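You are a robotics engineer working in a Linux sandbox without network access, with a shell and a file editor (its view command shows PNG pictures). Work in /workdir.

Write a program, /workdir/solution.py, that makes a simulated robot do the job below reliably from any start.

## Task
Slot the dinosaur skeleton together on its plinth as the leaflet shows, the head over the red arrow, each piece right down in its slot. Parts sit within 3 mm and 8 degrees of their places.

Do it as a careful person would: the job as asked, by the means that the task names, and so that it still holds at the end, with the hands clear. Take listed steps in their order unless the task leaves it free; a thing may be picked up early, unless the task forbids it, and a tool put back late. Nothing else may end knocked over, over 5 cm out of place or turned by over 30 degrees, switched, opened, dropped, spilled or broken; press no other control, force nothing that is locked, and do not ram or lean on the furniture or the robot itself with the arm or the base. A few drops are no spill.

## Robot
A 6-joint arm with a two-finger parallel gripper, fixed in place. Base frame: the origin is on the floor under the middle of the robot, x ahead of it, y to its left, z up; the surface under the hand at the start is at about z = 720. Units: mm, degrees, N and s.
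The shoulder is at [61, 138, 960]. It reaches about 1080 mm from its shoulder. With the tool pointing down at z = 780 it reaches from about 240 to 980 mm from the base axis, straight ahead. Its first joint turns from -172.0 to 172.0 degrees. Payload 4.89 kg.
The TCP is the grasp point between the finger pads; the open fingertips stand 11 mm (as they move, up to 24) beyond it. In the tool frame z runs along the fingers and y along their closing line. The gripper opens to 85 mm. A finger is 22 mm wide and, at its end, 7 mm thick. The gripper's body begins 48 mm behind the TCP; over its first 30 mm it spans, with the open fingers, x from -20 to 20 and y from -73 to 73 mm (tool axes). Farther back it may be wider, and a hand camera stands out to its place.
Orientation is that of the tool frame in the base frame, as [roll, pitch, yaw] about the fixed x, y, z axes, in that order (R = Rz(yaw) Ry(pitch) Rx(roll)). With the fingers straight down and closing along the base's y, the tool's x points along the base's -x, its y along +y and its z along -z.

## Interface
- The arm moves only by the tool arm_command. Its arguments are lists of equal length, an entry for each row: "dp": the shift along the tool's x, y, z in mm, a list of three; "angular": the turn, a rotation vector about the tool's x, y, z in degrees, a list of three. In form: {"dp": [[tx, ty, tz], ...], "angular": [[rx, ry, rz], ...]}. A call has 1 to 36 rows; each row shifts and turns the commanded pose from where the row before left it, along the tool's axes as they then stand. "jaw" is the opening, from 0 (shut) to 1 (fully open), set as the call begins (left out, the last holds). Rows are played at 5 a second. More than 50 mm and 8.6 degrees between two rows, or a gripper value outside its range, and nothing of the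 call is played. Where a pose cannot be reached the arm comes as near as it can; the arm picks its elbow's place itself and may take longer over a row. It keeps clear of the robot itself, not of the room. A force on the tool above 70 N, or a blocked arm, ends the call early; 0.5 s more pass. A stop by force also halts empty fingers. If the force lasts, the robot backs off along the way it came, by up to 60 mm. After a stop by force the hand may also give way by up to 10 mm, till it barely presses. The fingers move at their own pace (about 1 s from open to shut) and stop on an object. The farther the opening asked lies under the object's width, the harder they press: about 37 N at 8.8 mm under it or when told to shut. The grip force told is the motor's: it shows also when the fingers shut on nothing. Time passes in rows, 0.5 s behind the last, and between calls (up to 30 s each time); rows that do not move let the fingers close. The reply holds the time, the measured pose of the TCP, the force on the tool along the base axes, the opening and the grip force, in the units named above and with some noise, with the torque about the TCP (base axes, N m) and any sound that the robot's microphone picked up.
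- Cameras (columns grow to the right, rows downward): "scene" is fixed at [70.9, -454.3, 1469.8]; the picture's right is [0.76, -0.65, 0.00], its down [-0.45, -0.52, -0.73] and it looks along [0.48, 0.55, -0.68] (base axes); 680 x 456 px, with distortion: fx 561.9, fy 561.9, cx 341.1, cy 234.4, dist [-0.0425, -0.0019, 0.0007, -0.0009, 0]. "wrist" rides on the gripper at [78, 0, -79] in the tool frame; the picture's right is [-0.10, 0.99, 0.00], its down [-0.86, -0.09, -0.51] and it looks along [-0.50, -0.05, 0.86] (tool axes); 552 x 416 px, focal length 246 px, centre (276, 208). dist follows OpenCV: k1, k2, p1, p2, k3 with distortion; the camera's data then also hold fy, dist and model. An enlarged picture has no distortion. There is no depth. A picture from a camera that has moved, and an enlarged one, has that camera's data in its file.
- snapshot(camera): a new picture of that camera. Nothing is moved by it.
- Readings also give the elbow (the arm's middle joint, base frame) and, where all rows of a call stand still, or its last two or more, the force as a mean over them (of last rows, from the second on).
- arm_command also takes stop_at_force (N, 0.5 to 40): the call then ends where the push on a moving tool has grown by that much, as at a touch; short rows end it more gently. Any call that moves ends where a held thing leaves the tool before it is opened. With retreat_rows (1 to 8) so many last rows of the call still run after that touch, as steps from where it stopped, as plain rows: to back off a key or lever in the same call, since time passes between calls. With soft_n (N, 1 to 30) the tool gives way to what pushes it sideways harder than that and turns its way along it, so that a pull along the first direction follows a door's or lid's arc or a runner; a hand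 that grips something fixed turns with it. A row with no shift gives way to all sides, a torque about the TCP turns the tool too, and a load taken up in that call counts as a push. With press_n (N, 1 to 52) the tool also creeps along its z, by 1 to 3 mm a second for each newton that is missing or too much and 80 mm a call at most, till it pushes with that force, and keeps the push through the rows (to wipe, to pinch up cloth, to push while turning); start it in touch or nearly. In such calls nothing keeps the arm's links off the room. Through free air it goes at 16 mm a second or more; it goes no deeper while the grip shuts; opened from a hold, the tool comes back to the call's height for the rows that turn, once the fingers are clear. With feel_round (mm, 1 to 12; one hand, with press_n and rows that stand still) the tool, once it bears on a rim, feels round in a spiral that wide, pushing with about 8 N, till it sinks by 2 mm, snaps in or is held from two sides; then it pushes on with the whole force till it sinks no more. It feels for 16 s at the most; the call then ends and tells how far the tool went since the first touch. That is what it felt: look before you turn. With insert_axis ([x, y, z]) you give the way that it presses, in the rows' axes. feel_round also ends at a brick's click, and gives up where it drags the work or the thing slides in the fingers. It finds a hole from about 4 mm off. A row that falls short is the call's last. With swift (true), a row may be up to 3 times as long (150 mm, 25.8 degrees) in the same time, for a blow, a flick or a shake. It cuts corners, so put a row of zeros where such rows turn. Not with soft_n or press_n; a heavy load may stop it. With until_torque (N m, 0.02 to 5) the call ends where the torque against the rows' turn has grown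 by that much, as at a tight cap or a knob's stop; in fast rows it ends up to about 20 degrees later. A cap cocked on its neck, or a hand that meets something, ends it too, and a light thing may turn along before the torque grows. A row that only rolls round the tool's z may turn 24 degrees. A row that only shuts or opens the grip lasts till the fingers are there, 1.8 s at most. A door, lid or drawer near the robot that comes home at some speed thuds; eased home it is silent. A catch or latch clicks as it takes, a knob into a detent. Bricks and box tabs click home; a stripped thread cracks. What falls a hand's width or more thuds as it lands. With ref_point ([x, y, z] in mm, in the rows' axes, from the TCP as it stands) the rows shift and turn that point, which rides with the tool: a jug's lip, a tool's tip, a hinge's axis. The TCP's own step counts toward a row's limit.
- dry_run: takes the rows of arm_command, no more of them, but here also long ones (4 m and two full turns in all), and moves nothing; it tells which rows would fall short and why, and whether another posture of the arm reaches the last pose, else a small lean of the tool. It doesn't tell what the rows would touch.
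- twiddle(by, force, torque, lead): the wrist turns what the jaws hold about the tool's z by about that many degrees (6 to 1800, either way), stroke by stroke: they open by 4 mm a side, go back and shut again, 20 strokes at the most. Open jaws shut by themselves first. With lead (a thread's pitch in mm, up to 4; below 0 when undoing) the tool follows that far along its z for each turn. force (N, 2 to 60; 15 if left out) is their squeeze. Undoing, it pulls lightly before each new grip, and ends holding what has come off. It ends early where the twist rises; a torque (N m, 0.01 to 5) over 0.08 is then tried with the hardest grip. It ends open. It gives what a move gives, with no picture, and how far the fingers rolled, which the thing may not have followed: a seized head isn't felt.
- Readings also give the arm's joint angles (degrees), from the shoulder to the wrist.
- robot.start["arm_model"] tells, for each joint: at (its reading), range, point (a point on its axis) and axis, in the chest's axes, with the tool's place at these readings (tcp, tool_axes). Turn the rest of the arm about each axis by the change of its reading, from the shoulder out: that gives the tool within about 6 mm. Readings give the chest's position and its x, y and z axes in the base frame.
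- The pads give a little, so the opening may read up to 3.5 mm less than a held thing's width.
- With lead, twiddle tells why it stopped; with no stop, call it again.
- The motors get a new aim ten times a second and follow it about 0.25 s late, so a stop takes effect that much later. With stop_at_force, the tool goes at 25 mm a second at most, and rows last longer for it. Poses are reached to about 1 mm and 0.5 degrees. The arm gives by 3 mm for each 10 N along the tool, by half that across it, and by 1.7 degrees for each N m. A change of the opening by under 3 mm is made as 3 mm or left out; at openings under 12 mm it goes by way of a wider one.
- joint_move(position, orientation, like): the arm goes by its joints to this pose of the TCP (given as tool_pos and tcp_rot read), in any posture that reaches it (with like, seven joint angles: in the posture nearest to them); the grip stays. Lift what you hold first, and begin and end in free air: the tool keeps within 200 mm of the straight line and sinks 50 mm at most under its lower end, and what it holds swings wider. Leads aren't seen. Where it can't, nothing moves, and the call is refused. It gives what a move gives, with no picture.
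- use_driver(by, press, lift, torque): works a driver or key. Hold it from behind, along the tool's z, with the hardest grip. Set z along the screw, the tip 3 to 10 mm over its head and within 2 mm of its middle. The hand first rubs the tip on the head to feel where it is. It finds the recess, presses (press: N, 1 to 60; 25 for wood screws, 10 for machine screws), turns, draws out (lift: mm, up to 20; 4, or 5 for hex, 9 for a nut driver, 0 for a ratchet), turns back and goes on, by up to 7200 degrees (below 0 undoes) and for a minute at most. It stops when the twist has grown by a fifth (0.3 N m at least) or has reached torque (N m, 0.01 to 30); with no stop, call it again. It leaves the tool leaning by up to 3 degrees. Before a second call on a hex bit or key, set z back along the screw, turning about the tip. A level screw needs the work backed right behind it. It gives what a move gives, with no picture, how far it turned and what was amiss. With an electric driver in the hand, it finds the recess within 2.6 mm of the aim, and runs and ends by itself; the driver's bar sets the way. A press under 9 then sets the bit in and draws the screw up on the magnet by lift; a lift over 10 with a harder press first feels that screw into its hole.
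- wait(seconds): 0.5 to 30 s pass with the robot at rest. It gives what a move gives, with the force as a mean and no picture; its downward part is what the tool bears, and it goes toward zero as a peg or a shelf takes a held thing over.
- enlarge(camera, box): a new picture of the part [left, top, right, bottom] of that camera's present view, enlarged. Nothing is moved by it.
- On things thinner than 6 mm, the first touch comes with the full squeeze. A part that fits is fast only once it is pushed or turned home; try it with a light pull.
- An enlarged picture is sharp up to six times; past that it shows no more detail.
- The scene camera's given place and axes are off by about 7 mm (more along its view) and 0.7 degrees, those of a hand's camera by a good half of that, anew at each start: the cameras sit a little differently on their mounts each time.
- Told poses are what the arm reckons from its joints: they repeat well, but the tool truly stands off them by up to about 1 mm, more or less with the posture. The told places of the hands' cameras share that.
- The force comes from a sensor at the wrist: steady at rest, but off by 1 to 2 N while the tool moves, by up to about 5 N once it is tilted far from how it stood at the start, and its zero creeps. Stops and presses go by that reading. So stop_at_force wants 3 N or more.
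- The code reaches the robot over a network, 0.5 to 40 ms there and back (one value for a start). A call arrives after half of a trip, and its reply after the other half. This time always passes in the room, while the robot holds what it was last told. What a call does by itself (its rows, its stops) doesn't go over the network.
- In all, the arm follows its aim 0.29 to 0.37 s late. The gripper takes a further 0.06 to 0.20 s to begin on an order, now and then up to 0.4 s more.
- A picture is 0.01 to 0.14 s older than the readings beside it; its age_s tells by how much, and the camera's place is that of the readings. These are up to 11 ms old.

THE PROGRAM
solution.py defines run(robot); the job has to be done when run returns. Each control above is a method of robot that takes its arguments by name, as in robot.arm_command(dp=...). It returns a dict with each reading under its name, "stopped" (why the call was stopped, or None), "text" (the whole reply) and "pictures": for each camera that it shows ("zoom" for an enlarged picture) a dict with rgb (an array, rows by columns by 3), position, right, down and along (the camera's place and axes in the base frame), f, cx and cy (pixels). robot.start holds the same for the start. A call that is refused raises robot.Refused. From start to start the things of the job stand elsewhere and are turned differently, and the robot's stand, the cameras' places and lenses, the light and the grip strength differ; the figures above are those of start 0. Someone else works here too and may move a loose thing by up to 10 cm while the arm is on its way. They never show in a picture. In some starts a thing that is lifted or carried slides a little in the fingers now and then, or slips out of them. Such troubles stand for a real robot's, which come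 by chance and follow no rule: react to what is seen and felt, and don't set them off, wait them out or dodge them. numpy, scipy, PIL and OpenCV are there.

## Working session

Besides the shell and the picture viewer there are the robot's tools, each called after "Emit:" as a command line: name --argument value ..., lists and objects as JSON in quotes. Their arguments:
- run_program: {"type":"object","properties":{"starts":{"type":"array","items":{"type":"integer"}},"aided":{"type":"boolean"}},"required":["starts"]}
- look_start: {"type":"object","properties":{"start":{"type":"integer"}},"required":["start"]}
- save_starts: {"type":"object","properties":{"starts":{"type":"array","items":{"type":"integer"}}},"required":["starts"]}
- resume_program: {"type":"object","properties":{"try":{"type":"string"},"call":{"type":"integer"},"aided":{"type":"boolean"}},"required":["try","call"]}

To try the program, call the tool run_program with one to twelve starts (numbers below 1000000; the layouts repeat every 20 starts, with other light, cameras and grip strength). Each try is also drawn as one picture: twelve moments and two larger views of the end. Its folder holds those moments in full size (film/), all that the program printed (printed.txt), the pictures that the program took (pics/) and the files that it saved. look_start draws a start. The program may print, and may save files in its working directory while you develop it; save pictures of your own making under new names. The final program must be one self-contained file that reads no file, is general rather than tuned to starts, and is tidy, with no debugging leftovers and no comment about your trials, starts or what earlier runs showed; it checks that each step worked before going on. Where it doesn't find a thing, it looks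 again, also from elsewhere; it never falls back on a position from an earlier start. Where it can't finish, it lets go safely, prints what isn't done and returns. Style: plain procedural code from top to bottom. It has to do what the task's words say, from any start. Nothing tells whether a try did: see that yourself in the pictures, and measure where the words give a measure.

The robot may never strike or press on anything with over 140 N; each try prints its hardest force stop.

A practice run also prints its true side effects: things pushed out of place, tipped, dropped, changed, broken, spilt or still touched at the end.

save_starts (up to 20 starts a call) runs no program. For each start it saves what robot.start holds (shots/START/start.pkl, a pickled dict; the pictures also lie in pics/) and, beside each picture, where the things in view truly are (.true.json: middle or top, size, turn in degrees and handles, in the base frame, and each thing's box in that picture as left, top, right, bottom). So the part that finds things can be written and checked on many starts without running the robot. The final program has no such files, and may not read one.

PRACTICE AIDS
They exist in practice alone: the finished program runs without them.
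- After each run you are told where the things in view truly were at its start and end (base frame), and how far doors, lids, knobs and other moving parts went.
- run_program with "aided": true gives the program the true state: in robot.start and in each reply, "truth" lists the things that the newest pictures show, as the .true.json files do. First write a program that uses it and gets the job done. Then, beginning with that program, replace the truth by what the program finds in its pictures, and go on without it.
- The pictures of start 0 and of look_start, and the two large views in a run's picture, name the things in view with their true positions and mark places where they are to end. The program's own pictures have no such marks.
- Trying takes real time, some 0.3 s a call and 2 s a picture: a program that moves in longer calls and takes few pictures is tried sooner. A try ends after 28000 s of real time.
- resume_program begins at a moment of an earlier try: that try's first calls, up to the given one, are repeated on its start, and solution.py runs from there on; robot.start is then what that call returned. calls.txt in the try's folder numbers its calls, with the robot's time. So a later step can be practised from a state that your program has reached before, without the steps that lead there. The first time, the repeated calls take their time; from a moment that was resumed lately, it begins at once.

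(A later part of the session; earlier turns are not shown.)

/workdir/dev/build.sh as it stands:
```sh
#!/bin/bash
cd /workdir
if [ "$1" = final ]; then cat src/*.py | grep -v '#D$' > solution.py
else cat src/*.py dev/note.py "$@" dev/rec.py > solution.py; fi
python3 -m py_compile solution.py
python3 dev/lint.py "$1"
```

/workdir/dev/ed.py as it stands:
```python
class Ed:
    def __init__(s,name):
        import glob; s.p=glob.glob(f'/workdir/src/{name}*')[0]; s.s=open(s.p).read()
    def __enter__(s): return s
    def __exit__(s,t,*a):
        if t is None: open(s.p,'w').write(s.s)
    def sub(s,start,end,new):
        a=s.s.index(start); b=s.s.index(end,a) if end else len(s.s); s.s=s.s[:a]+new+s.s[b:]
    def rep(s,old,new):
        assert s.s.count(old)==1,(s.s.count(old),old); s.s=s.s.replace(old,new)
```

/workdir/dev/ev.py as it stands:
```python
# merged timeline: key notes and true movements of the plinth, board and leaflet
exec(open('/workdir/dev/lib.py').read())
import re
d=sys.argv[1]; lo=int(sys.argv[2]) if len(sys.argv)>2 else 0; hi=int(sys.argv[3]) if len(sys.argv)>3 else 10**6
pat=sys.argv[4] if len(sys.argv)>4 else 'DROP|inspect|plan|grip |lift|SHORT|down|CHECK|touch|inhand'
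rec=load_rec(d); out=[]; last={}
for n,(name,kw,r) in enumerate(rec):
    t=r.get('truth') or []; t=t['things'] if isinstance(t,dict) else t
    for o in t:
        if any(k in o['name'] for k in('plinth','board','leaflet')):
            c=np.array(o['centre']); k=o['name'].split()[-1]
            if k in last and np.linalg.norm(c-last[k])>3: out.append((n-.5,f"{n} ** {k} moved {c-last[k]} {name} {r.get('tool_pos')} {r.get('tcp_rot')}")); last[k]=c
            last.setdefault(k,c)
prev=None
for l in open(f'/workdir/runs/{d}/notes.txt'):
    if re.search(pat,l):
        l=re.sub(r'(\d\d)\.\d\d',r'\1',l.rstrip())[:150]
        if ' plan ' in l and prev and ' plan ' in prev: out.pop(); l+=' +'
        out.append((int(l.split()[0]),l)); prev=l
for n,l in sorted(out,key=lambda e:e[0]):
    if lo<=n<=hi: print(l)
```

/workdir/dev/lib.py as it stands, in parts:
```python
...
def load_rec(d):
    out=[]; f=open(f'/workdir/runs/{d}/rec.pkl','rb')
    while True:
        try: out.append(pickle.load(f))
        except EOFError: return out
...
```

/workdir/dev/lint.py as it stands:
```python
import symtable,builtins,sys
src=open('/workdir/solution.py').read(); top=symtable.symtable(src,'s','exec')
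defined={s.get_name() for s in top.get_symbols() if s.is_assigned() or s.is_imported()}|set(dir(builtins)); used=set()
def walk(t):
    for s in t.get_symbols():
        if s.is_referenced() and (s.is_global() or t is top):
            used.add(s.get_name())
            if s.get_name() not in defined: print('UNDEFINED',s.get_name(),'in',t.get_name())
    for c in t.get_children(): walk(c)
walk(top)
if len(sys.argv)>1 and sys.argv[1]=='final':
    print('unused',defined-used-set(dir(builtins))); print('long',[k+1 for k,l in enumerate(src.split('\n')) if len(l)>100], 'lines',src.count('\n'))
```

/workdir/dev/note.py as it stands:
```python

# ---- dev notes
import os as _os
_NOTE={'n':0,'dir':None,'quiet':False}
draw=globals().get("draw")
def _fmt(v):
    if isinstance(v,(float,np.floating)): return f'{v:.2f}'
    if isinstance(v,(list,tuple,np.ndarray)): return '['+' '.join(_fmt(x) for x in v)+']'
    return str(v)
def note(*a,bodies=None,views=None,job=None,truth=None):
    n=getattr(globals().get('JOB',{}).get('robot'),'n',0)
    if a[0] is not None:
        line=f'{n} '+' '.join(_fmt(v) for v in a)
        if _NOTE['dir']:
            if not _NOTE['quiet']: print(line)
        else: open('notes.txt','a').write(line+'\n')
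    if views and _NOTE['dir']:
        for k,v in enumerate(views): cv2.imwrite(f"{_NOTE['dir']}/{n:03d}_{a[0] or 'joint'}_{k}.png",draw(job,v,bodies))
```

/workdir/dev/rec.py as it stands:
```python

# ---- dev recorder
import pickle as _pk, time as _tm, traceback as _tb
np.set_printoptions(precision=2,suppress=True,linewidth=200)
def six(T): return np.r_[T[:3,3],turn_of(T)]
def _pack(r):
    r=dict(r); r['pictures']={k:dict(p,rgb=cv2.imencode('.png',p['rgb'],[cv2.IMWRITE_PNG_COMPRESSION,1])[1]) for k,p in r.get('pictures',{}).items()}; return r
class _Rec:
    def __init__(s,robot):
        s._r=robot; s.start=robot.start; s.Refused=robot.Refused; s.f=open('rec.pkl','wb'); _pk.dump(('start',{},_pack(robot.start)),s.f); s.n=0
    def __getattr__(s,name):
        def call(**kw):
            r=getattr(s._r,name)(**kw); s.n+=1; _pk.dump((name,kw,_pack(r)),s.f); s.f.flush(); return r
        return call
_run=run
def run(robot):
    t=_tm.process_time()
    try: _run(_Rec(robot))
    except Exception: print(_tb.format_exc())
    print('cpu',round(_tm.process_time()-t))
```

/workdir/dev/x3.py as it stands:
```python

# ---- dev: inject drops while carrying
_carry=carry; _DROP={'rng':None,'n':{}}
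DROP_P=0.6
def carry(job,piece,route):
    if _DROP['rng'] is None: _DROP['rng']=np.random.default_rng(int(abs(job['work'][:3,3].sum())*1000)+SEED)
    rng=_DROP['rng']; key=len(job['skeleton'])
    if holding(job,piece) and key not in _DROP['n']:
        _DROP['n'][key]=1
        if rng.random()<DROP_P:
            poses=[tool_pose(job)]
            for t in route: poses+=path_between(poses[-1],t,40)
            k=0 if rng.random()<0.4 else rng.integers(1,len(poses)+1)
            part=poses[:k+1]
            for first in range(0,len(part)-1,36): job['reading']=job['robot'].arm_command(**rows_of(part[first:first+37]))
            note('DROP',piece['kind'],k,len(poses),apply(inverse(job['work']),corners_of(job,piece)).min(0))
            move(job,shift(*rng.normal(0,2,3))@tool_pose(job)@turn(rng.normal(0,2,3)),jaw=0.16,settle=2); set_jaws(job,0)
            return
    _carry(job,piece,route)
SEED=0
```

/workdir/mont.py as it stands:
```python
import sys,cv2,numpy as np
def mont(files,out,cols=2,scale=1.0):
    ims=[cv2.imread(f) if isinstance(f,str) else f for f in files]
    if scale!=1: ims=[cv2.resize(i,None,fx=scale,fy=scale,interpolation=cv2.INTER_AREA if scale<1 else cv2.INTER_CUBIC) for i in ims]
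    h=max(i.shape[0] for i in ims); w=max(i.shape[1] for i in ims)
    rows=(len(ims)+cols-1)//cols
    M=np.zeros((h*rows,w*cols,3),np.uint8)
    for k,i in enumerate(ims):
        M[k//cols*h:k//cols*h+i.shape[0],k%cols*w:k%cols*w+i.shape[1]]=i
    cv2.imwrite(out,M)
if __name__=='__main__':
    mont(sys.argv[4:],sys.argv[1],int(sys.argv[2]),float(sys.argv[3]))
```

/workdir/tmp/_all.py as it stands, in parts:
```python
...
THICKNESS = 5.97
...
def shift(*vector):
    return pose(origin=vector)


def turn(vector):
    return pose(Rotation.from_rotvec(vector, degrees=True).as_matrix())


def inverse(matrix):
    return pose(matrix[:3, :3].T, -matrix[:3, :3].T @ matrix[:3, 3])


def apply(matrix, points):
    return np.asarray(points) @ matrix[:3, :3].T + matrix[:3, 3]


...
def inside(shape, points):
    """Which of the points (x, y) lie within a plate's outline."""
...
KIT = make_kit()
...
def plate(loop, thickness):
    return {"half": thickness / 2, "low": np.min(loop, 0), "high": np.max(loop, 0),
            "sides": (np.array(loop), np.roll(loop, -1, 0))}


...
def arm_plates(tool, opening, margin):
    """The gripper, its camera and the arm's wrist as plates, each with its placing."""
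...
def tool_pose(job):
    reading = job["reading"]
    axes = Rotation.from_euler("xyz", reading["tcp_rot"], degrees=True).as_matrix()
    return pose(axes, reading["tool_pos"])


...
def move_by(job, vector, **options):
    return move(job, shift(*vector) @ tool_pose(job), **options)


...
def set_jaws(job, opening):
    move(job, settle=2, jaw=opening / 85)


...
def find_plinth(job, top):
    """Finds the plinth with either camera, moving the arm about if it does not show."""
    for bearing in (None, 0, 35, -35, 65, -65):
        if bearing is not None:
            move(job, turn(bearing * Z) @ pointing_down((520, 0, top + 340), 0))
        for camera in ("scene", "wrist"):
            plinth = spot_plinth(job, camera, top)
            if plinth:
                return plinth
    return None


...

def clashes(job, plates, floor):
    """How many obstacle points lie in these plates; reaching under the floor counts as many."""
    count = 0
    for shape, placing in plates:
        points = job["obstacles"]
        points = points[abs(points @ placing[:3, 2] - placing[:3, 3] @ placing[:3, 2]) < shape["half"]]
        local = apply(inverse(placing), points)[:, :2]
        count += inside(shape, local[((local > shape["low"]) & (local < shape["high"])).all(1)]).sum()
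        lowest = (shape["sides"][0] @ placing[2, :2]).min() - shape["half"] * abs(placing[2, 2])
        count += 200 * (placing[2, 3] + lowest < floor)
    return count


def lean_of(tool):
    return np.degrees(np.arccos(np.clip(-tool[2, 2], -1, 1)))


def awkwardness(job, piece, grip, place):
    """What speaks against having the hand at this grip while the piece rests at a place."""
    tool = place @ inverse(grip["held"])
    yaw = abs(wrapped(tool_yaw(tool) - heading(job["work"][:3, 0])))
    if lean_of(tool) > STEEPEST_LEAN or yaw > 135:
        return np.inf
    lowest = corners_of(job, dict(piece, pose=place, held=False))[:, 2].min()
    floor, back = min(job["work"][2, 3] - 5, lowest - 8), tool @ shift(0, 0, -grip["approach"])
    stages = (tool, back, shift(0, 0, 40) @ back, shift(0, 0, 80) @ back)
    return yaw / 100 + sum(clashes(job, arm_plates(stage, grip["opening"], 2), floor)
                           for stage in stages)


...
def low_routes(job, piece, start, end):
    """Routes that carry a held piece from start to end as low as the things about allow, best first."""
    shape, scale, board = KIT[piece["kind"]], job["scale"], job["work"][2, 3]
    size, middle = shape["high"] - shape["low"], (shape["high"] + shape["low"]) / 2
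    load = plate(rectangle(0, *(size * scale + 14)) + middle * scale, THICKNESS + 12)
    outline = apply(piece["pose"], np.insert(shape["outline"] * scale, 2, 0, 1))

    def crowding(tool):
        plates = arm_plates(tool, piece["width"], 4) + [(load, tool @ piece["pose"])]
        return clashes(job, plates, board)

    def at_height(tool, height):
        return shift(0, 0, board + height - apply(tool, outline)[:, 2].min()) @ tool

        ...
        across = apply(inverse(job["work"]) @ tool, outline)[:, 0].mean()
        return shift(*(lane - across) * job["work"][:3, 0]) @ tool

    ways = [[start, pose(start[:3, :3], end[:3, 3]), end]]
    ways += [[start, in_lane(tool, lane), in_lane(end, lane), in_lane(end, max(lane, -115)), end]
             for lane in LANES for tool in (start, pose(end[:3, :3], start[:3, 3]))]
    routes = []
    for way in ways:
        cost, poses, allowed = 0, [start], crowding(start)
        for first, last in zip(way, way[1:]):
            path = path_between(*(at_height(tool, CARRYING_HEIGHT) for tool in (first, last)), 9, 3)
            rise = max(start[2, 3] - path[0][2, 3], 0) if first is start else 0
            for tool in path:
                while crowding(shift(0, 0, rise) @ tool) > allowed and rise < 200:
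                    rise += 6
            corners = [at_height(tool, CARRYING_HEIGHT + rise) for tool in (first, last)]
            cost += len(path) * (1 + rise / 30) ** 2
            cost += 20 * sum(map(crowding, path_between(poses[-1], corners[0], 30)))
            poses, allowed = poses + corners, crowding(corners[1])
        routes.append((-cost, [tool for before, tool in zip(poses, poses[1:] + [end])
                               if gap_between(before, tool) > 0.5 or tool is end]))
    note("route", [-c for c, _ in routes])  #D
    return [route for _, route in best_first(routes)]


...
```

```bash
cd /workdir && python3 - <<'EOF'
exec(open('/workdir/dev/lib.py').read())
rec=load_rec('031_start17')
print([(n,rec[n][2]['force'][2]) for n in (80,81,82,84,95,96,99,110,121,237,238,239,240) if 'force' in rec[n][2]])
EOF
python3 dev/ev.py 031_start4 0 330 'DROP|inspect|plan |lift|SHORT|down'| head -50; echo; python3 dev/ev.py 031_start6 0 400 'DROP|inspect|plan |lift|SHORT|down|inhand' | head -50
```

```text
[(80, 0.6), (81, -0.3), (82, -0.5), (84, -0.1), (95, 4.7), (96, -3.1), (99, -5.0), (110, -5.0), (121, -4.8), (237, 0.2), (238, -3.6), (239, -0.4), (240, 0.3)]
44 inspect foreleg 0.74 0.77 [-49 -217 2.85 89 0.20 -0.22]
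44 plan 0.00 True 5.97 22 lean 0.00 0.35 yaw 3.91 3.92 [-0.30 -77 152]
52 lift 5.50 [0.10 -77 151]
74 inspect hind leg 0.66 0.74 [-49 250 2.89 -0.48 -127 -127]
74 plan 0.00 True 5.97 22 lean 0.00 0.44 yaw 3.85 3.92 [-0.07 77 151]
82 lift 5.50 [1.19 78 152]
104 inspect backbone 0.76 0.77 [105 50 28 64 77 76]
104 plan 0.80 True 5.97 22 lean 0.00 0.18 yaw -75 94 [0.19 -14 171]
113 lift 5.90 [0.83 -14 172]
138 inspect large rib 0.76 0.80 [-72 -345 1.55 4.65 123 122]
138 plan 0.06 True 5.97 22 lean 0.00 2.14 yaw -2.41 4.12 [1.30 9.15 204]
146 lift 5.90 [-0.66 8.93 204]
170 inspect large rib 0.62 0.76 [-49 184 3.00 90 0.23 -0.22]
170 plan 0.00 True 5.97 22 lean 0.00 0.31 yaw 3.93 4.10 [0.15 -11 203]
178 ** plinth moved [ 77. -78.   0.] arm_command [757.2, -20.3, 968.0] [179.5, 0.2, -176.1]
178 ** board moved [  3. -29.   0.] arm_command [757.2, -20.3, 968.0] [179.5, 0.2, -176.1]
178 DROP large rib 19 28 [45 -12 142]
180 lift 0.00 [94 -12 244]
184 inspect large rib 0.62 0.09 [-51 179 4.23 89 7.11 5.44]
223 inspect large rib 0.88 0.72 [-0.18 166 2.78 -167 -65 -0.56]
223 plan 11 False 9.08 20 lean 34 56 yaw 121 41 [-9.73 13 62]
234 lift 9.40 [-9.79 13 62]
238 down [-0.04 0.57 -0.97] [-0.03 0.21 -0.15] [-1.70 -1.70 0.00]
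244 inspect large rib 0.88 0.79 [-53 24 -0.07 84 -34 -35]
244 plan 0.45 True 5.97 22 lean 0.00 0.39 yaw -40 -36 [78 -74 203]
252 ** plinth moved [ 8.  1. 27.] arm_command [749.5, -83.1, 930.3] [-179.4, 1.2, 143.2]
252 lift 5.90 [79 -74 206]
255 ** plinth moved [-12.  10. -27.] arm_command [664.6, -15.1, 1042.9] [179.4, -0.3, -175.6]
282 down [1.08 -0.79 5.87] [-0.20 -0.81 -0.58] [-0.60 -0.30 0.00]
288 inspect large rib 0.88 0.19 [-88 -55 3.17 86 -38 -36]
319 inspect large rib 0.85 0.80 [-59 -91 19 51 154 -14]
319 plan 8.45 False 16 27 lean 54 42 yaw 48 3.92 [-91 51 123]
329 lift 17 [-91 52 123]

44 inspect foreleg 0.90 0.95 [-47 -210 3.47 89 0.03 -0.06]
44 plan 0.00 True 5.97 22 lean 0.00 0.09 yaw 0.50 0.51 [-0.04 -74 149]
52 DROP foreleg 5 24 [-193 -210 29]
54 lift 0.00 [-157 -209 132]
58 inspect foreleg 0.90 0.14 [-56 -202 3.00 92 -6.63 -7.14]
89 inspect foreleg 0.86 0.91 [-164 -217 0.50 -13 0.69 172]
89 plan 10 False 18 29 lean 51 44 yaw 72 -5.27 [-86 -133 96]
92 ** board moved [   0.    0. -192.] arm_command [385.6, -263.3, 769.0] [-166.8, 49.7, -101.7]
93 ** board moved [  0.   0. 192.] enlarge None None
93 ** board moved [   0.    0. -192.] enlarge None None
94 ** board moved [  0.   0. 192.] arm_command [397.6, -244.4, 752.1] [-166.8, 49.7, -101.7]
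94 ** board moved [   0.    0. -192.] arm_command [397.6, -244.4, 752.1] [-166.8, 49.7, -101.7]
95 ** board moved [  0.   0. 192.] arm_command [398.5, -240.2, 748.8] [-166.1, 49.5, -101.2]
95 ** board moved [   0.    0. -192.] arm_command [398.5, -240.2, 748.8] [-166.1, 49.5, -101.2]
96 ** board moved [  0.   0. 192.] arm_command [398.5, -240.2, 748.8] [-166.1, 49.5, -101.2]
96 ** board moved [   0.    0. -192.] arm_command [398.5, -240.2, 748.8] [-166.1, 49.5, -101.2]
97 ** board moved [  0.   0. 192.] arm_command [395.6, -239.3, 748.6] [-167.0, 49.6, -101.6]
97 ** board moved [   0.    0. -192.] arm_command [395.6, -239.3, 748.6] [-167.0, 49.6, -101.6]
98 ** board moved [  0.   0. 192.] arm_command [397.8, -240.3, 784.9] [-165.7, 49.8, -100.9]
98 ** board moved [   0.    0. -192.] arm_command [397.8, -240.3, 784.9] [-165.7, 49.8, -100.9]
99 ** board moved [  0.   0. 192.] arm_command [462.9, -89.1, 820.7] [-159.8, -40.5, 167.3]
99 ** board moved [   0.    0. -192.] arm_command [462.9, -89.1, 820.7] [-159.8, -40.5, 167.3]
100 ** board moved [  0.   0. 192.] arm_command [462.8, -89.1, 820.7] [-159.8, -40.5, 167.3]
100 ** board moved [   0.    0. -192.] arm_command [462.8, -89.1, 820.7] [-159.8, -40.5, 167.3]
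100 lift 18 [-85 -132 96]
101 ** board moved [  0.   0. 192.] enlarge None None
101 ** board moved [   0.    0. -192.] enlarge None None
102 ** board moved [  0.   0. 192.] enlarge None None
102 ** board moved [   0.    0. -192.] enlarge None None
102 inhand [0.90 0.95] [-0.15 -2.30 1.14 -0.58 -0.96 -4.78]
103 ** board moved [  0.   0. 192.] arm_command [460.7, -91.8, 791.9] [-166.6, -41.5, 172.0]
103 ** board moved [   0.    0. -192.] arm_command [460.7, -91.8, 791.9] [-166.6, -41.5, 172.0]
104 ** board moved [  0.   0. 192.] arm_command [460.6, -91.6, 788.3] [-166.5, -41.5, 172.0]
104 ** board moved [   0.    0. -192.] arm_command [460.6, -91.6, 788.3] [-166.5, -41.5, 172.0]
104 down [-0.10 -0.21 0.41] [-0.01 -0.18 0.26] [1.20 -2.00 1.50]
105 ** board moved [  0.   0. 192.] arm_command [460.7, -91.6, 788.2] [-166.9, -42.0, 172.2]
105 ** board moved [   0.    0. -192.] arm_command [460.7, -91.6, 788.2] [-166.9, -42.0, 172.2]
106 ** board moved [  0.   0. 192.] arm_command [491.3, -85.2, 820.6] [-166.9, -42.0, 172.2]
106 ** board moved [   0.    0. -192.] arm_command [491.3, -85.2, 820.6] [-166.9, -42.0, 172.2]
107 ** board moved [  0.   0. 192.] arm_command [495.0, -64.3, 921.0] [-179.9, 0.3, -179.0]
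107 ** board moved [   0.    0. -192.] arm_command [495.0, -64.3, 921.0] [-179.9, 0.3, -179.0]
108 ** board moved [  0.   0. 192.] enlarge None None
108 ** board moved [   0.    0. -192.] enlarge None None
109 ** board moved [  0.   0. 192.] arm_command [325.1, -65.7, 920.4] [179.8, 0.0, -180.0]
110 inspect foreleg 0.86 0.95 [-107 -108 0.28 69 69 69]
110 plan 0.90 True 5.97 22 lean 0.00 0.09 yaw -89 0.50 [-0.03 -74 149]
113 ** board moved [   0.    0. -192.] arm_command [440.6, -63.9, 862.0] [-179.7, 0.1, 91.0]
114 ** board moved [  0.   0. 192.] enlarge None None
114 ** board moved [   0.    0. -192.] enlarge None None
115 ** board moved [  0.   0. 192.] arm_command [440.9, -64.9, 827.4] [179.6, 0.0, 90.5]
```

```bash
cd /workdir && sed -i "s/('plinth','board','leaflet')/('plinth','work board','leaflet')/" dev/ev.py && grep -E '^17[0-9] ' runs/031_start4/notes.txt | cut -c1-150; python3 - <<'EOF'
exec(open('/workdir/dev/lib.py').read())
rec=load_rec('031_start4')
for n in (176,177,178): print(rec[n][2]['tool_pos'],rec[n][2]['force'],rec[n][2]['stopped'])
T=tool_pose({'reading':rec[177][2]})
for dp,a in zip(rec[178][1]['dp'],rec[178][1]['angular']):
    T=T@shift(*dp)@turn(a); print(T[:3,3].round(),end=' ')
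print(rec[178][2]['text'][:600].split('truth')[0])
EOF
python3 dev/ev.py 031_start6 116 500 'DROP|inspect|plan |lift|SHORT|down' | head -40
```

```text
170 inspect large rib 0.62 0.76 [-49.12 184.73 3.00 90.18 0.23 -0.22]
170 plan 0.00 True 5.97 22 lean 0.00 0.31 yaw 3.93 4.10 [0.15 -11.86 203.94]
171 route [1758.04 798.52 798.53 777.48 777.49]
174 seen 0.78 1.50
176 grip 5.90 36.10 [0.00 0.10 -0.10] [0.22 0.24 -0.27 0.10 0.10 -0.37]
178 DROP large rib 19 28 [45.52 -12.39 142.61]
[604.1, 166.9, 828.4] [0.0, 0.1, -0.1] None
[603.9, 166.8, 855.4] [-0.3, -0.7, -0.5] None
[757.2, -20.3, 968.0] [0.6, -0.3, -0.3] None
[619. 168. 855.] [658. 170. 855.] [696. 173. 855.] [735. 176. 855.] [752. 177. 855.] [758. 177. 855.] [759. 162. 855.] [762. 122. 855.] [764.  83. 855.] [767.  44. 855.] [770.   5. 855.] [771. -13. 855.] [771. -19. 855.] [771. -19. 870.] [771. -19. 908.] [771. -19. 946.] [771. -19. 963.] [771. -19. 969.] [757. -20. 969.] time_s: 285.6
tool_pos: [757.2, -20.3, 968.0]
tcp_rot: [179.5, 0.2, -176.1]
force: [0.6, -0.3, -0.3]
wrist_torque: [0.06, 0.09, -0.01]
opening: 5.9
gripper_force: 36.5
joint angles: [-12.9, 29.7, 0.0, 78.0, 107.7, 89.4, -16.9]
elbow: [266.9, -40.0, 1329.0]
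joints allow a turn about the tool's z of: [190.0, -150.0]
chest position: [-0.1, 0.0, 960.1]
chest axes: [[1.0, 0.0, -0.0001], [0.0, 1.0, 0.0], [0.0001, 0.0, 1.0]]
117 ** board moved [  0.   0. 192.] arm_command [440.8, -64.9, 857.0] [179.6, 0.0, 90.5]
117 ** board moved [   0.    0. -192.] arm_command [440.8, -64.9, 857.0] [179.6, 0.0, 90.5]
118 ** board moved [  0.   0. 192.] arm_command [548.2, -30.8, 873.0] [-179.8, -0.1, -179.7]
118 ** board moved [   0.    0. -192.] arm_command [548.2, -30.8, 873.0] [-179.8, -0.1, -179.7]
118 lift 5.60 [0.14 -75 148]
119 ** board moved [  0.   0. 192.] enlarge None None
119 ** board moved [   0.    0. -192.] enlarge None None
120 ** board moved [  0.   0. 192.] enlarge None None
121 ** board moved [   0.    0. -192.] enlarge None None
122 ** board moved [  0.   0. 192.] enlarge None None
122 ** board moved [   0.    0. -192.] enlarge None None
123 ** board moved [  0.   0. 192.] arm_command [546.6, -14.3, 845.8] [-170.1, 0.1, -179.3]
123 ** board moved [   0.    0. -192.] arm_command [546.6, -14.3, 845.8] [-170.1, 0.1, -179.3]
124 ** board moved [  0.   0. 192.] arm_command [548.0, -30.6, 840.2] [-179.8, -0.1, -179.4]
124 ** board moved [   0.    0. -192.] arm_command [548.0, -30.6, 840.2] [-179.8, -0.1, -179.4]
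125 ** board moved [  0.   0. 192.] arm_command [547.6, -30.7, 838.9] [-179.8, -0.1, -179.4]
125 ** board moved [   0.    0. -192.] arm_command [547.6, -30.7, 838.9] [-179.8, -0.1, -179.4]
126 ** board moved [  0.   0. 192.] arm_command [547.7, -30.6, 836.3] [-179.8, -0.1, -179.4]
126 ** board moved [   0.    0. -192.] arm_command [547.7, -30.6, 836.3] [-179.8, -0.1, -179.4]
127 ** board moved [  0.   0. 192.] arm_command [547.5, -30.6, 833.8] [-179.8, -0.1, -179.4]
127 ** board moved [   0.    0. -192.] arm_command [547.5, -30.6, 833.8] [-179.8, -0.1, -179.4]
128 ** board moved [  0.   0. 192.] arm_command [547.6, -30.6, 832.9] [-179.8, 0.0, -179.4]
128 ** board moved [   0.    0. -192.] arm_command [547.6, -30.6, 832.9] [-179.8, 0.0, -179.4]
129 ** board moved [  0.   0. 192.] arm_command [547.6, -30.6, 832.9] [-179.8, 0.0, -179.4]
129 ** board moved [   0.    0. -192.] arm_command [547.6, -30.6, 832.9] [-179.8, 0.0, -179.4]
130 ** board moved [  0.   0. 192.] arm_command [547.6, -30.6, 832.9] [-179.8, 0.0, -179.4]
130 ** board moved [   0.    0. -192.] arm_command [547.6, -30.6, 832.9] [-179.8, 0.0, -179.4]
131 ** board moved [  0.   0. 192.] arm_command [547.6, -30.9, 831.8] [-179.8, 0.0, -179.4]
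131 ** board moved [   0.    0. -192.] arm_command [547.6, -30.9, 831.8] [-179.8, 0.0, -179.4]
132 ** board moved [  0.   0. 192.] arm_command [547.3, -30.5, 876.8] [-179.8, 0.0, -179.4]
132 ** board moved [   0.    0. -192.] arm_command [547.3, -30.5, 876.8] [-179.8, 0.0, -179.4]
133 ** board moved [  0.   0. 192.] arm_command [549.5, -89.0, 920.1] [-179.9, -0.1, -179.4]
133 ** board moved [   0.    0. -192.] arm_command [549.5, -89.0, 920.1] [-179.9, -0.1, -179.4]
134 ** board moved [  0.   0. 192.] enlarge None None
134 ** board moved [   0.    0. -192.] enlarge None None
135 ** board moved [  0.   0. 192.] enlarge None None
135 ** board moved [   0.    0. -192.] enlarge None None
136 ** board moved [  0.   0. 192.] arm_command [469.5, 201.4, 922.0] [179.8, -0.1, -179.4]
136 ** board moved [   0.    0. -192.] arm_command [469.5, 201.4, 922.0] [179.8, -0.1, -179.4]
137 ** board moved [  0.   0. 192.] enlarge None NoneException ignored on flushing sys.stdout:
BrokenPipeError: [Errno 32] Broken pipe
```

```bash
cd /workdir && python3 - <<'EOF'
s=open('dev/ev.py').read()
s=s.replace("            if k in last and","            if k=='board' and c[2]<650: continue\n            if k in last and")
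open('dev/ev.py','w').write(s)
EOF
python3 dev/ev.py 031_start6 116 560 'DROP|inspect|plan |lift|SHORT|down' | head -36
```

```text
118 lift 5.60 [0.14 -75 148]
139 inspect hind leg 0.84 0.97 [-47 242 3.19 89 0.06 -0.13]
139 plan 0.00 True 5.97 22 lean 0.00 0.15 yaw 0.46 0.51 [0.06 75 148]
147 DROP hind leg 11 24 [-201 79 30]
149 lift 0.00 [-155 79 132]
153 inspect hind leg 0.84 0.11 [-52 247 3.84 91 2.24 -0.29]
184 inspect hind leg 0.57 0.32 [170 -28 34 84 14 151]
188 inspect hind leg 0.83 0.96 [-155 79 -2.95 -7.67 123 123]
188 plan 0.00 True 5.97 22 lean 0.00 7.06 yaw 0.53 0.51 [3.02 75 148]
196 lift 5.60 [3.49 74 149]
217 inspect backbone 0.67 0.88 [115 26 28 65 74 74]
217 plan 0.83 True 5.97 22 lean 0.00 0.10 yaw -82 90 [0.13 -14 168]
226 lift 5.60 [-0.61 -13 168]
278 inspect large rib 0.89 0.96 [-47 178 2.97 -0.10 -127 -127]
278 plan 0.00 True 5.97 22 lean 0.00 0.13 yaw 0.50 0.63 [0.45 10 199]
286 ** board moved [ 0. -5.  0.] arm_command [548.4, 54.4, 924.7] [-179.9, 0.4, -179.4]
286 ** plinth moved [ 68. -57.   0.] arm_command [548.4, 54.4, 924.7] [-179.9, 0.4, -179.4]
286 lift 5.60 [1.10 9.96 200]
313 ** plinth moved [-75. 281.  95.] arm_command [613.9, 345.4, 859.2] [-177.8, 0.7, 141.9]
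316 ** plinth moved [ -5.   8. -11.] arm_command [610.0, 344.7, 858.7] [-175.6, 0.3, 140.3]
316 down [-4.66 -0.76 33] [6.77 -0.37 -0.12] [-11 -1.40 4.50]
317 ** plinth moved [ -9.  15. -18.] arm_command [607.2, 345.4, 859.0] [-175.0, 0.4, 139.4]
317 SHORT [out of reach, approached as far as the arm can: row 1 (row 1: the arm can't take that pose from this posture; short by 0.0 mm and 4.0 degre
322 inspect large rib 0.89 0.29 [60 287 27 22 117 100]
323 ** leaflet moved [ 7. -1.  0.] arm_command [615.7, -12.7, 920.9] [-180.0, -0.1, -179.6]
381 SHORT [out of reach, approached as far as the arm can: row 4 (row 4: the arm would meet the robot's body; short by 16.0 mm and 2.0 degrees)]
392 SHORT [out of reach, approached as far as the arm can: row 1 (row 1: the arm would meet the robot's body; short by 11.0 mm and 1.0 degrees)]
420 inspect large rib 0.87 0.93 [-48 -343 3.60 95 -0.12 -0.18]
420 plan 0.00 True 5.97 22 lean 0.00 0.19 yaw 0.33 -38 [76 -48 199]
428 lift 5.60 [76 -48 200]
457 down [0.49 0.30 0.55] [0.14 0.18 0.21] [0.30 0.90 1.30]
463 inspect large rib 0.87 0.97 [-32 17 0.46 90 -0.58 -0.70]
463 plan 0.01 True 5.97 22 lean 0.00 0.19 yaw -0.30 0.42 [-44 -234 199]
471 lift 5.60 [-44 -235 199]
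529 SHORT [out of reach, approached as far as the arm can: row 4 (row 4: the arm would meet the robot's body; short by 14.0 mm and 2.0 degrees)]
540 SHORT [out of reach, approached as far as the arm can: row 1 (row 1: the arm would meet the robot's body; short by 13.0 mm and 1.0 degrees)]
```

```bash
cd /workdir && cat > /tmp/e.py <<'EOF'
import sys; sys.path.insert(0,'/workdir/dev')
from ed import Ed
with Ed('50') as e:
    e.rep('(None, 0, 35, -35, 65, -65)','(None, 0, 30, -30)')
with Ed('70') as e:
    e.sub('def clashes','def lean_of','''def struck(points, plates):
    """Which of the points lie in one of these plates."""
    hit = np.zeros(len(points), bool)
    for shape, placing in plates:
        near = np.flatnonzero(abs((points - placing[:3, 3]) @ placing[:3, 2]) < shape["half"])
        local = apply(inverse(placing), points[near])[:, :2]
        boxed = ((local > shape["low"]) & (local < shape["high"])).all(1)
        hit[near[boxed]] |= inside(shape, local[boxed])
    return hit


def clashes(points, plates, floor):
    """How many of the points lie in these plates; reaching under the floor counts as many."""
    lowest = min(placing[2, 3] + (shape["sides"][0] @ placing[2, :2]).min()
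                 - shape["half"] * abs(placing[2, 2]) for shape, placing in plates)
    return struck(points, plates).sum() + 200 * (lowest < floor)


''')
    e.rep('''    return yaw / 100 + sum(clashes(job, arm_plates(stage, grip["opening"], 2), floor)
                           for stage in stages)''','''    return yaw / 100 + sum(clashes(job["obstacles"], arm_plates(stage, grip["opening"], 2), floor)
                           for stage in stages)''')
    e.sub('''    shape, scale, board = KIT[piece["kind"]], job["scale"], job["work"][2, 3]
''','''    def at_height''','''    board, loop = job["work"][2, 3], KIT[piece["kind"]]["outline"] * job["scale"]
    outline = apply(piece["pose"], np.insert(loop, 2, 0, 1))

    def plates(tool, margin):
        load = [(plate(loop, THICKNESS + 2 * margin), tool @ piece["pose"] @ shift(*margin * way))
                for way in (X, -X, -Y)]
        return load + arm_plates(tool, piece["width"], margin / 2)

    apart = {margin: job["obstacles"][~struck(job["obstacles"], plates(start, margin))]
             for margin in (2, 8)}

    def crowding(tool):
        return sum(clashes(apart[margin], plates(tool, margin), board) for margin in apart)

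''')
    e.rep('cost, poses, allowed = 0, [start], crowding(start)','cost, poses = 0, [start]')
    e.rep('@ tool) > allowed and rise','@ tool) and rise')
    e.rep('poses, allowed = poses + corners, crowding(corners[1])','poses += corners')
s=open('/workdir/dev/x3.py').read()
s=s.replace("jaw=0.16,settle=2); set_jaws(job,0)","jaw=min(1,(piece['width']+14)/85),settle=2); move_by(job,-60*tool_pose(job)[:3,2]); set_jaws(job,0)").replace("rng.normal(0,2,3))@tool","rng.normal(0,1.2,3))@tool")
open('/workdir/dev/x3.py','w').write(s)
EOF
python3 /tmp/e.py; dev/build.sh dev/x3.py && cp -r src tmp/src_032; rm -rf runs/031*/pics runs/030*/pics
```

```text
(no output)
```

Emit:
run_program --starts '[3,4,6,17]' --aided true

```text
start 3: the program ran to its end; ended at 1866 s after 1091 calls; force stops 0; side effects: none; picture: runs/032_start3/film.png
truly, at the start (base frame, mm): hind leg piece middle [614.0, 68.0, 772.0], turned -92.0 degrees; foreleg piece middle [597.0, -314.0, 772.0], turned 88.0 degrees; backbone middle [765.0, -73.0, 752.0], turned 88.0 degrees; small rib middle [618.0, 162.0, 753.0], turned -93.0 degrees; medium rib middle [594.0, -377.0, 759.0], turned 88.0 degrees; large rib middle [617.0, 131.0, 764.0], turned -92.0 degrees; large rib middle [592.0, -440.0, 764.0], turned 88.0 degrees; medium rib middle [621.0, 225.0, 759.0], turned 88.0 degrees; small rib middle [599.0, -283.0, 753.0], turned 88.0 degrees; tail bone middle [615.0, 99.0, 740.0], turned 88.0 degrees; tail bone middle [619.0, 194.0, 740.0], turned 88.0 degrees; tail bone middle [593.0, -408.0, 740.0], turned 89.0 degrees; neck frill middle [723.0, -390.0, 754.0], turned 88.0 degrees; horn piece middle [595.0, -346.0, 747.0], turned -93.0 degrees
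truly, at the end (base frame, mm): hind leg piece middle [656.0, -36.0, 775.0], turned -93.0 degrees; foreleg piece middle [649.0, -183.0, 775.0], turned 87.0 degrees; backbone middle [653.0, -105.0, 816.0], turned -92.0 degrees; small rib middle [650.0, -160.0, 824.0], turned -92.0 degrees; medium rib middle [651.0, -141.0, 823.0], turned 88.0 degrees; large rib middle [653.0, -99.0, 820.0], turned -93.0 degrees; large rib middle [652.0, -120.0, 820.0], turned -92.0 degrees; medium rib middle [654.0, -79.0, 823.0], turned 87.0 degrees; small rib middle [655.0, -59.0, 825.0], turned 88.0 degrees; tail bone middle [657.0, 14.0, 817.0], turned 88.0 degrees; tail bone middle [575.0, 279.0, 713.0], turned -47.0 degrees; tail bone middle [656.0, -10.0, 825.0], turned 87.0 degrees; neck frill middle [723.0, -390.0, 754.0], turned 88.0 degrees; horn piece middle [595.0, -346.0, 747.0], turned -93.0 degrees
Not slotted in: tail bone, frill, horns
cpu 774

start 4: the program ran to its end; ended at 919 s after 478 calls; force stops 0; side effects: none; picture: runs/032_start4/film.png
truly, at the start (base frame, mm): hind leg piece middle [600.0, 233.0, 780.0], turned 94.0 degrees; foreleg piece middle [632.0, -235.0, 780.0], turned 94.0 degrees; backbone middle [768.0, 39.0, 756.0], turned 104.0 degrees; small rib middle [598.0, 266.0, 760.0], turned 94.0 degrees; medium rib middle [636.0, -301.0, 766.0], turned 94.0 degrees; large rib middle [604.0, 167.0, 772.0], turned 94.0 degrees; large rib middle [616.0, -363.0, 770.0], turned 88.0 degrees; medium rib middle [593.0, 332.0, 766.0], turned 94.0 degrees; small rib middle [630.0, -202.0, 760.0], turned 94.0 degrees; tail bone middle [602.0, 200.0, 746.0], turned 94.0 degrees; tail bone middle [596.0, 299.0, 746.0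], turned 94.0 degrees; tail bone middle [639.0, -334.0, 746.0], turned 94.0 degrees; neck frill middle [773.0, -299.0, 761.0], turned 94.0 degrees; horn piece middle [633.0, -268.0, 753.0], turned 94.0 degrees; dinosaur plinth middle [666.0, -14.0, 733.0], turned -86.0 degrees; black work board middle [661.0, -14.0, 727.0], turned -86.0 degrees
truly, at the end (base frame, mm): hind leg piece middle [660.0, 63.0, 783.0], turned 94.0 degrees; foreleg piece middle [671.0, -91.0, 783.0], turned 94.0 degrees; backbone middle [717.0, -29.0, 799.0], turned 119.0 degrees; small rib middle [598.0, 266.0, 760.0], turned 94.0 degrees; medium rib middle [636.0, -301.0, 766.0], turned 94.0 degrees; large rib middle [605.0, 167.0, 772.0], turned 94.0 degrees; large rib middle [616.0, -363.0, 770.0], turned 88.0 degrees; medium rib middle [593.0, 332.0, 766.0], turned 94.0 degrees; small rib middle [680.0, -234.0, 739.0], turned 2.0 degrees; tail bone middle [602.0, 200.0, 746.0], turned 94.0 degrees; tail bone middle [596.0, 299.0, 746.0], turned 94.0 degrees; tail bone middle [639.0, -334.0, 746.0], turned 94.0 degrees; neck frill middle [773.0, -299.0, 761.0], turned 94.0 degrees; horn piece middle [633.0, -268.0, 753.0], turned 93.0 degrees
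Not slotted in: backbone, large rib, large rib, medium rib, medium rib, small rib, small rib, tail bone, tail bone, tail bone, frill, horns
cpu 694

start 6: the program ran to its end; ended at 903 s after 493 calls; force stops 0; side effects: none; picture: runs/032_start6/film.png
truly, at the start (base frame, mm): hind leg piece middle [498.0, 286.0, 779.0], turned 91.0 degrees; foreleg piece middle [502.0, -167.0, 779.0], turned 91.0 degrees; backbone middle [663.0, 68.0, 756.0], turned 98.0 degrees; small rib middle [497.0, 318.0, 761.0], turned 91.0 degrees; medium rib middle [503.0, -231.0, 766.0], turned 91.0 degrees; large rib middle [498.0, 223.0, 771.0], turned 91.0 degrees; large rib middle [503.0, -294.0, 771.0], turned 91.0 degrees; medium rib middle [497.0, 382.0, 766.0], turned 91.0 degrees; small rib middle [502.0, -135.0, 761.0], turned 91.0 degrees; tail bone middle [498.0, 254.0, 747.0], turned 91.0 degrees; tail bone middle [497.0, 350.0, 747.0], turned 91.0 degrees; tail bone middle [503.0, -262.0, 747.0], turned 91.0 degrees; neck frill middle [634.0, -237.0, 762.0], turned 91.0 degrees; horn piece middle [501.0, -199.0, 754.0], turned 88.0 degrees
truly, at the end (base frame, mm): hind leg piece middle [543.0, 117.0, 782.0], turned 91.0 degrees; foreleg piece middle [545.0, -33.0, 782.0], turned 91.0 degrees; backbone middle [544.0, 46.0, 824.0], turned -89.0 degrees; small rib middle [497.0, 318.0, 761.0], turned 91.0 degrees; medium rib middle [503.0, -231.0, 766.0], turned 91.0 degrees; large rib middle [611.0, 347.0, 728.0], turned -175.0 degrees; large rib middle [503.0, -294.0, 771.0], turned 91.0 degrees; medium rib middle [497.0, 382.0, 766.0], turned 91.0 degrees; small rib middle [502.0, -135.0, 761.0], turned 91.0 degrees; tail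 bone middle [498.0, 254.0, 747.0], turned 91.0 degrees; tail bone middle [497.0, 350.0, 747.0], turned 91.0 degrees; tail bone middle [503.0, -262.0, 747.0], turned 91.0 degrees; neck frill middle [634.0, -237.0, 762.0], turned 91.0 degrees; horn piece middle [501.0, -199.0, 754.0], turned 88.0 degrees; dinosaur plinth middle [544.0, 43.0, 734.0], turned -89.0 degrees; black work board middle [542.0, 44.0, 729.0], turned -89.0 degrees
Not slotted in: large rib, large rib, medium rib, medium rib, small rib, small rib, tail bone, tail bone, tail bone, frill, horns
cpu 344

start 17: the program ran to its end; ended at 2006 s after 1188 calls; force stops 0; side effects: none; picture: runs/032_start17/film.png
truly, at the start (base frame, mm): hind leg piece middle [544.0, -403.0, 781.0], turned 92.0 degrees; foreleg piece middle [540.0, -268.0, 781.0], turned 92.0 degrees; backbone middle [695.0, 8.0, 757.0], turned 82.0 degrees; small rib middle [526.0, 243.0, 761.0], turned 92.0 degrees; medium rib middle [542.0, -336.0, 767.0], turned 92.0 degrees; large rib middle [528.0, 142.0, 773.0], turned 92.0 degrees; large rib middle [527.0, 209.0, 773.0], turned 92.0 degrees; medium rib middle [528.0, 330.0, 764.0], turned 89.0 degrees; small rib middle [539.0, -235.0, 761.0], turned 92.0 degrees; tail bone middle [528.0, 175.0, 747.0], turned 92.0 degrees; tail bone middle [525.0, 276.0, 747.0], turned -86.0 degrees; tail bone middle [543.0, -369.0, 747.0], turned 92.0 degrees; neck frill middle [680.0, -340.0, 762.0], turned 92.0 degrees; horn piece middle [539.0, -302.0, 754.0], turned 92.0 degrees; dinosaur plinth middle [583.0, -45.0, 734.0], turned -88.0 degrees; black work board middle [578.0, -45.0, 728.0], turned -88.0 degrees
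truly, at the end (base frame, mm): hind leg piece middle [581.0, 34.0, 784.0], turned -89.0 degrees; foreleg piece middle [585.0, -125.0, 784.0], turned 91.0 degrees; backbone middle [583.0, -41.0, 828.0], turned -89.0 degrees; small rib middle [582.0, 9.0, 838.0], turned 92.0 degrees; medium rib middle [584.0, -79.0, 835.0], turned 90.0 degrees; large rib middle [583.0, -57.0, 832.0], turned 91.0 degrees; large rib middle [583.0, -34.0, 832.0], turned 90.0 degrees; medium rib middle [582.0, -13.0, 836.0], turned 91.0 degrees; small rib middle [584.0, -100.0, 837.0], turned 89.0 degrees; tail bone middle [580.0, 61.0, 838.0], turned 91.0 degrees; tail bone middle [580.0, 87.0, 830.0], turned -89.0 degrees; tail bone middle [486.0, 87.0, 743.0], turned 93.0 degrees; neck frill middle [680.0, -340.0, 762.0], turned 92.0 degrees; horn piece middle [539.0, -302.0, 754.0], turned 92.0 degrees; leaflet middle [853.0, -23.0, 847.0], turned -87.0 degrees; dinosaur plinth middle [583.0, -45.0, 734.0], turned -89.0 degrees
Not slotted in: tail bone, frill, horns
cpu 960
```

```bash
cd /workdir; cat > dev/dr.py <<'EOF'
# one compact line for each piece that needed more than one go
import sys,re,glob,os
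for d in sorted(glob.glob(f'/workdir/runs/{sys.argv[1]}*')):
    print('==',os.path.basename(d)); cur=[]; odd=False; last=None
    def flush():
        global cur,odd
        if odd: print(' ',' '.join(cur)[:int(sys.argv[2]) if len(sys.argv)>2 else 420])
        cur=[]; odd=False
    for l in open(d+'/notes.txt'):
        w=l.replace('[',' ').replace(']',' ').split(); n,k=w[0],w[1]
        if k=='inspect':
            v=list(map(float,w[-8:])); import numpy as np; from scipy.spatial.transform import Rotation as R
            M=R.from_rotvec(v[5:],degrees=True).as_matrix(); tilt=np.degrees(np.arccos(abs(M[2,2])))
            if not cur: cur.append(f'{n} {w[2]}:')
            elif v[1]>0.62: cur.append(f'@{n}({v[2]:.0f},{v[3]:.0f},{v[4]:.0f} t{tilt:.0f} m{v[1]*100:.0f})'); odd=True
            else: cur.append(f'x{v[1]*100:.0f}')
        elif k=='DROP': cur.append('DROP(%.0f,%.0f,%.0f)'%tuple(map(float,w[-3:]))); odd=True
        elif k=='plan':
            s=f"{'F' if w[3]=='True' else 'f' if w[4]=='5.97' else 'E'}{float(w[2]):.0f}/{float(w[7]):.0f}"
            if last=='plan': cur[-1]=s+'+'
            else: cur.append(s)
        elif k=='grip' and float(w[2])<2: cur.append('empty')
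        elif k=='lift' and float(w[2])<2 and not cur[-1].startswith('DROP'): cur.append('LOST'); odd=True
        elif k=='lift' and float(w[2])>=2: cur.append('up')
        elif k=='seen' and float(w[2])<=0.3: cur.append('unseen')
        elif k in('down','SHORT','stock','poke'): cur.append(k) if cur else 0
        elif k=='DONE' or (k=='CHECK' and 'DONE' not in open(d+'/notes.txt').read()): cur.append('OK'); flush()
        last=k
    cur.append('END'); flush()
EOF
python3 dev/dr.py 032; for s in 3 4 6 17; do python3 dev/ev.py 032_start$s 0 9999 XXX | cut -c1-110 | head -5; done
```

```text
== 032_start17
  44 foreleg: F0/0 DROP(-195,-79,30) x12 stock x30 x29 x27 @106(-156,-80,-3 t90 m83) F0/0 up OK
  136 hind: F0/0 DROP(-96,-357,31) x24 stock @181(-50,-359,12 t45 m93) F0/45 @194(-51,-367,15 t41 m91) F2/51 @207(-46,-369,15 t39 m76) F2/52 x26 stock @251(-50,-395,10 t15 m94) E11/33 LOST @268(-50,-394,10 t15 m70) E11/33 up down @289(75,319,-0 t90 m90) F0/0 up OK
  319 backbone: F1/0 up @401(-50,188,4 t90 m92) F0/0 DROP(-173,10,30) x13 stock x39 x21 x28 @463(-50,255,4 t90 m85) F0/0 up OK
  562 medium: F0/0 DROP(-40,-33,116) x22 stock @606(-0,-33,91 t90 m87) OK
  631 small: F0/0 DROP(73,54,143) x18 stock @677(127,51,30 t89 m89) f16/22 up down x46 stock x41 x25 x35 @744(61,315,1 t90 m91) F0/0 up OK
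  776 small: F0/0 DROP(-32,-55,118) x23 stock x38 x29 x41 stock @863(3,-53,90 t87 m93) OK
  889 tail: F0/0 DROP(-69,221,31) @903(-49,221,3 t90 m93) F0/0 up OK
  944 tail: F0/0 DROP(-137,133,121) x15 stock x45 x39 x42 @1006(-51,322,3 t90 m95) F0/0 up OK
== 032_start3
  44 foreleg: F0/0 DROP(-191,-127,30) x14 stock x41 x24 x24 @106(-154,-129,-3 t90 m83) F0/0 up OK
  135 hind: F0/0 DROP(-55,93,30) x12 stock @179(-7,93,18 t90 m94) F0/0 up OK
  209 backbone: F1/0 up @268(-46,238,3 t90 m91) F0/0 DROP(-45,10,104) x12 stock @312(1,5,79 t86 m89) OK
  338 large: F0/0 DROP(-190,-9,29) x12 stock @384(-152,-5,2 t12 m83) E9/50 up down @405(68,295,0 t89 m94) F1/0 up OK
  436 medium: F0/0 DROP(68,53,31) x20 stock x48 x45 x41 @498(105,53,-0 t90 m94) F0/0 up OK
  529 medium: F0/0 DROP(-83,-270,30) @543(-46,-270,3 t90 m90) F0/0 up OK
  605 small: F0/0 DROP(76,-51,43) x14 stock x38 x56 x47 @667(106,-52,-0 t90 m95) F0/0 up OK
  700 tail: F0/0 DROP(-64,-302,30) @714(-46,-302,2 t90 m91) F0/0 up OK
  764 tail: F0/0 DROP(-65,207,30) @778(-46,207,2 t90 m94) F0/0 up OK
  831 tail: F0/0 DROP(-65,301,29) x27 stock @876(-47,303,15 t1 m89) E9/35+ empty x46 stock @924(-52,315,15 t1 m93) E10/34 LOST @939(-52,325,14 t1 m93) E12/35 empty @955(-57,333,15 t1 m79) E21/35 empty x19 stock @1002(-103,395,-4 t14 m93) E8/44 empty @1018(-109,396,-6 t0 m89) E9/35 @1031(-109,396,-6 t1 m90) E9/48 @1044(-110,396,-6 t1 m87) E10/48 @1057(-109,396,-6 t0 m91) E21/35 @1070(-109,396,-6 t1 m87) E21/47 @1083(-10
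== 032_start4
  44 foreleg: F0/0 DROP(-88,-218,30) x20 stock @89(-52,-220,59 t20 m74) E10/55 up down x22 stock @139(78,-202,3 t0 m75) E24/35 up down @161(-172,0,3 t0 m79) E9/48 up down @181(-111,-113,-1 t90 m91) F1/0 up OK
  239 backbone: F1/0 DROP(-62,-198,100) x9 stock @286(-227,-130,25 t69 m67) @292(-225,-130,19 t68 m67) @298(-224,-128,18 t68 m66) x59 stock @335(-79,11,21 t8 m79) E25/20 up down @358(3,-15,116 t2 m70) F1/56 empty x17 stock x53 x61 stock x56 x53 x54 stock END
== 032_start6
  72 hind: F0/0 DROP(-46,75,46) x12 stock @118(0,75,29 t88 m97) F0/15 up OK
  148 backbone: F1/0 up @194(-47,179,3 t90 m96) F0/0 DROP(-92,178,30) x20 stock @239(-47,179,14 t8 m92) E26/42 up down @262(23,302,3 t0 m88) E23/20 empty @278(23,302,3 t0 m90) E23/35 E23/20 up down @305(-162,-118,3 t0 m90) E23/0 up down @328(23,303,3 t0 m88) E23/35 E23/20 up down @356(-160,-118,3 t0 m90) E23/35 E23/20 up down @385(22,302,3 t0 m90) E23/0 up down @408(-160,-118,3 t0 m88) E23/0 up down @431(23,302,3 t0 m8
125 ** plinth moved [0. 1. 8.] arm_command [573.5, 123.6, 864.0] [-177.8, -15.4, -179.5]
126 ** plinth moved [-3. -2. -8.] arm_command [546.6, 119.9, 873.0] [180.0, -0.1, -179.7]
471 ** plinth moved [-7.  0. 20.] arm_command [583.4, -34.6, 929.8] [179.9, 0.1, -178.4]
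474 ** plinth moved [  7.   0. -20.] arm_command [583.3, -44.4, 1042.9] [179.9, -0.3, -178.4]
```

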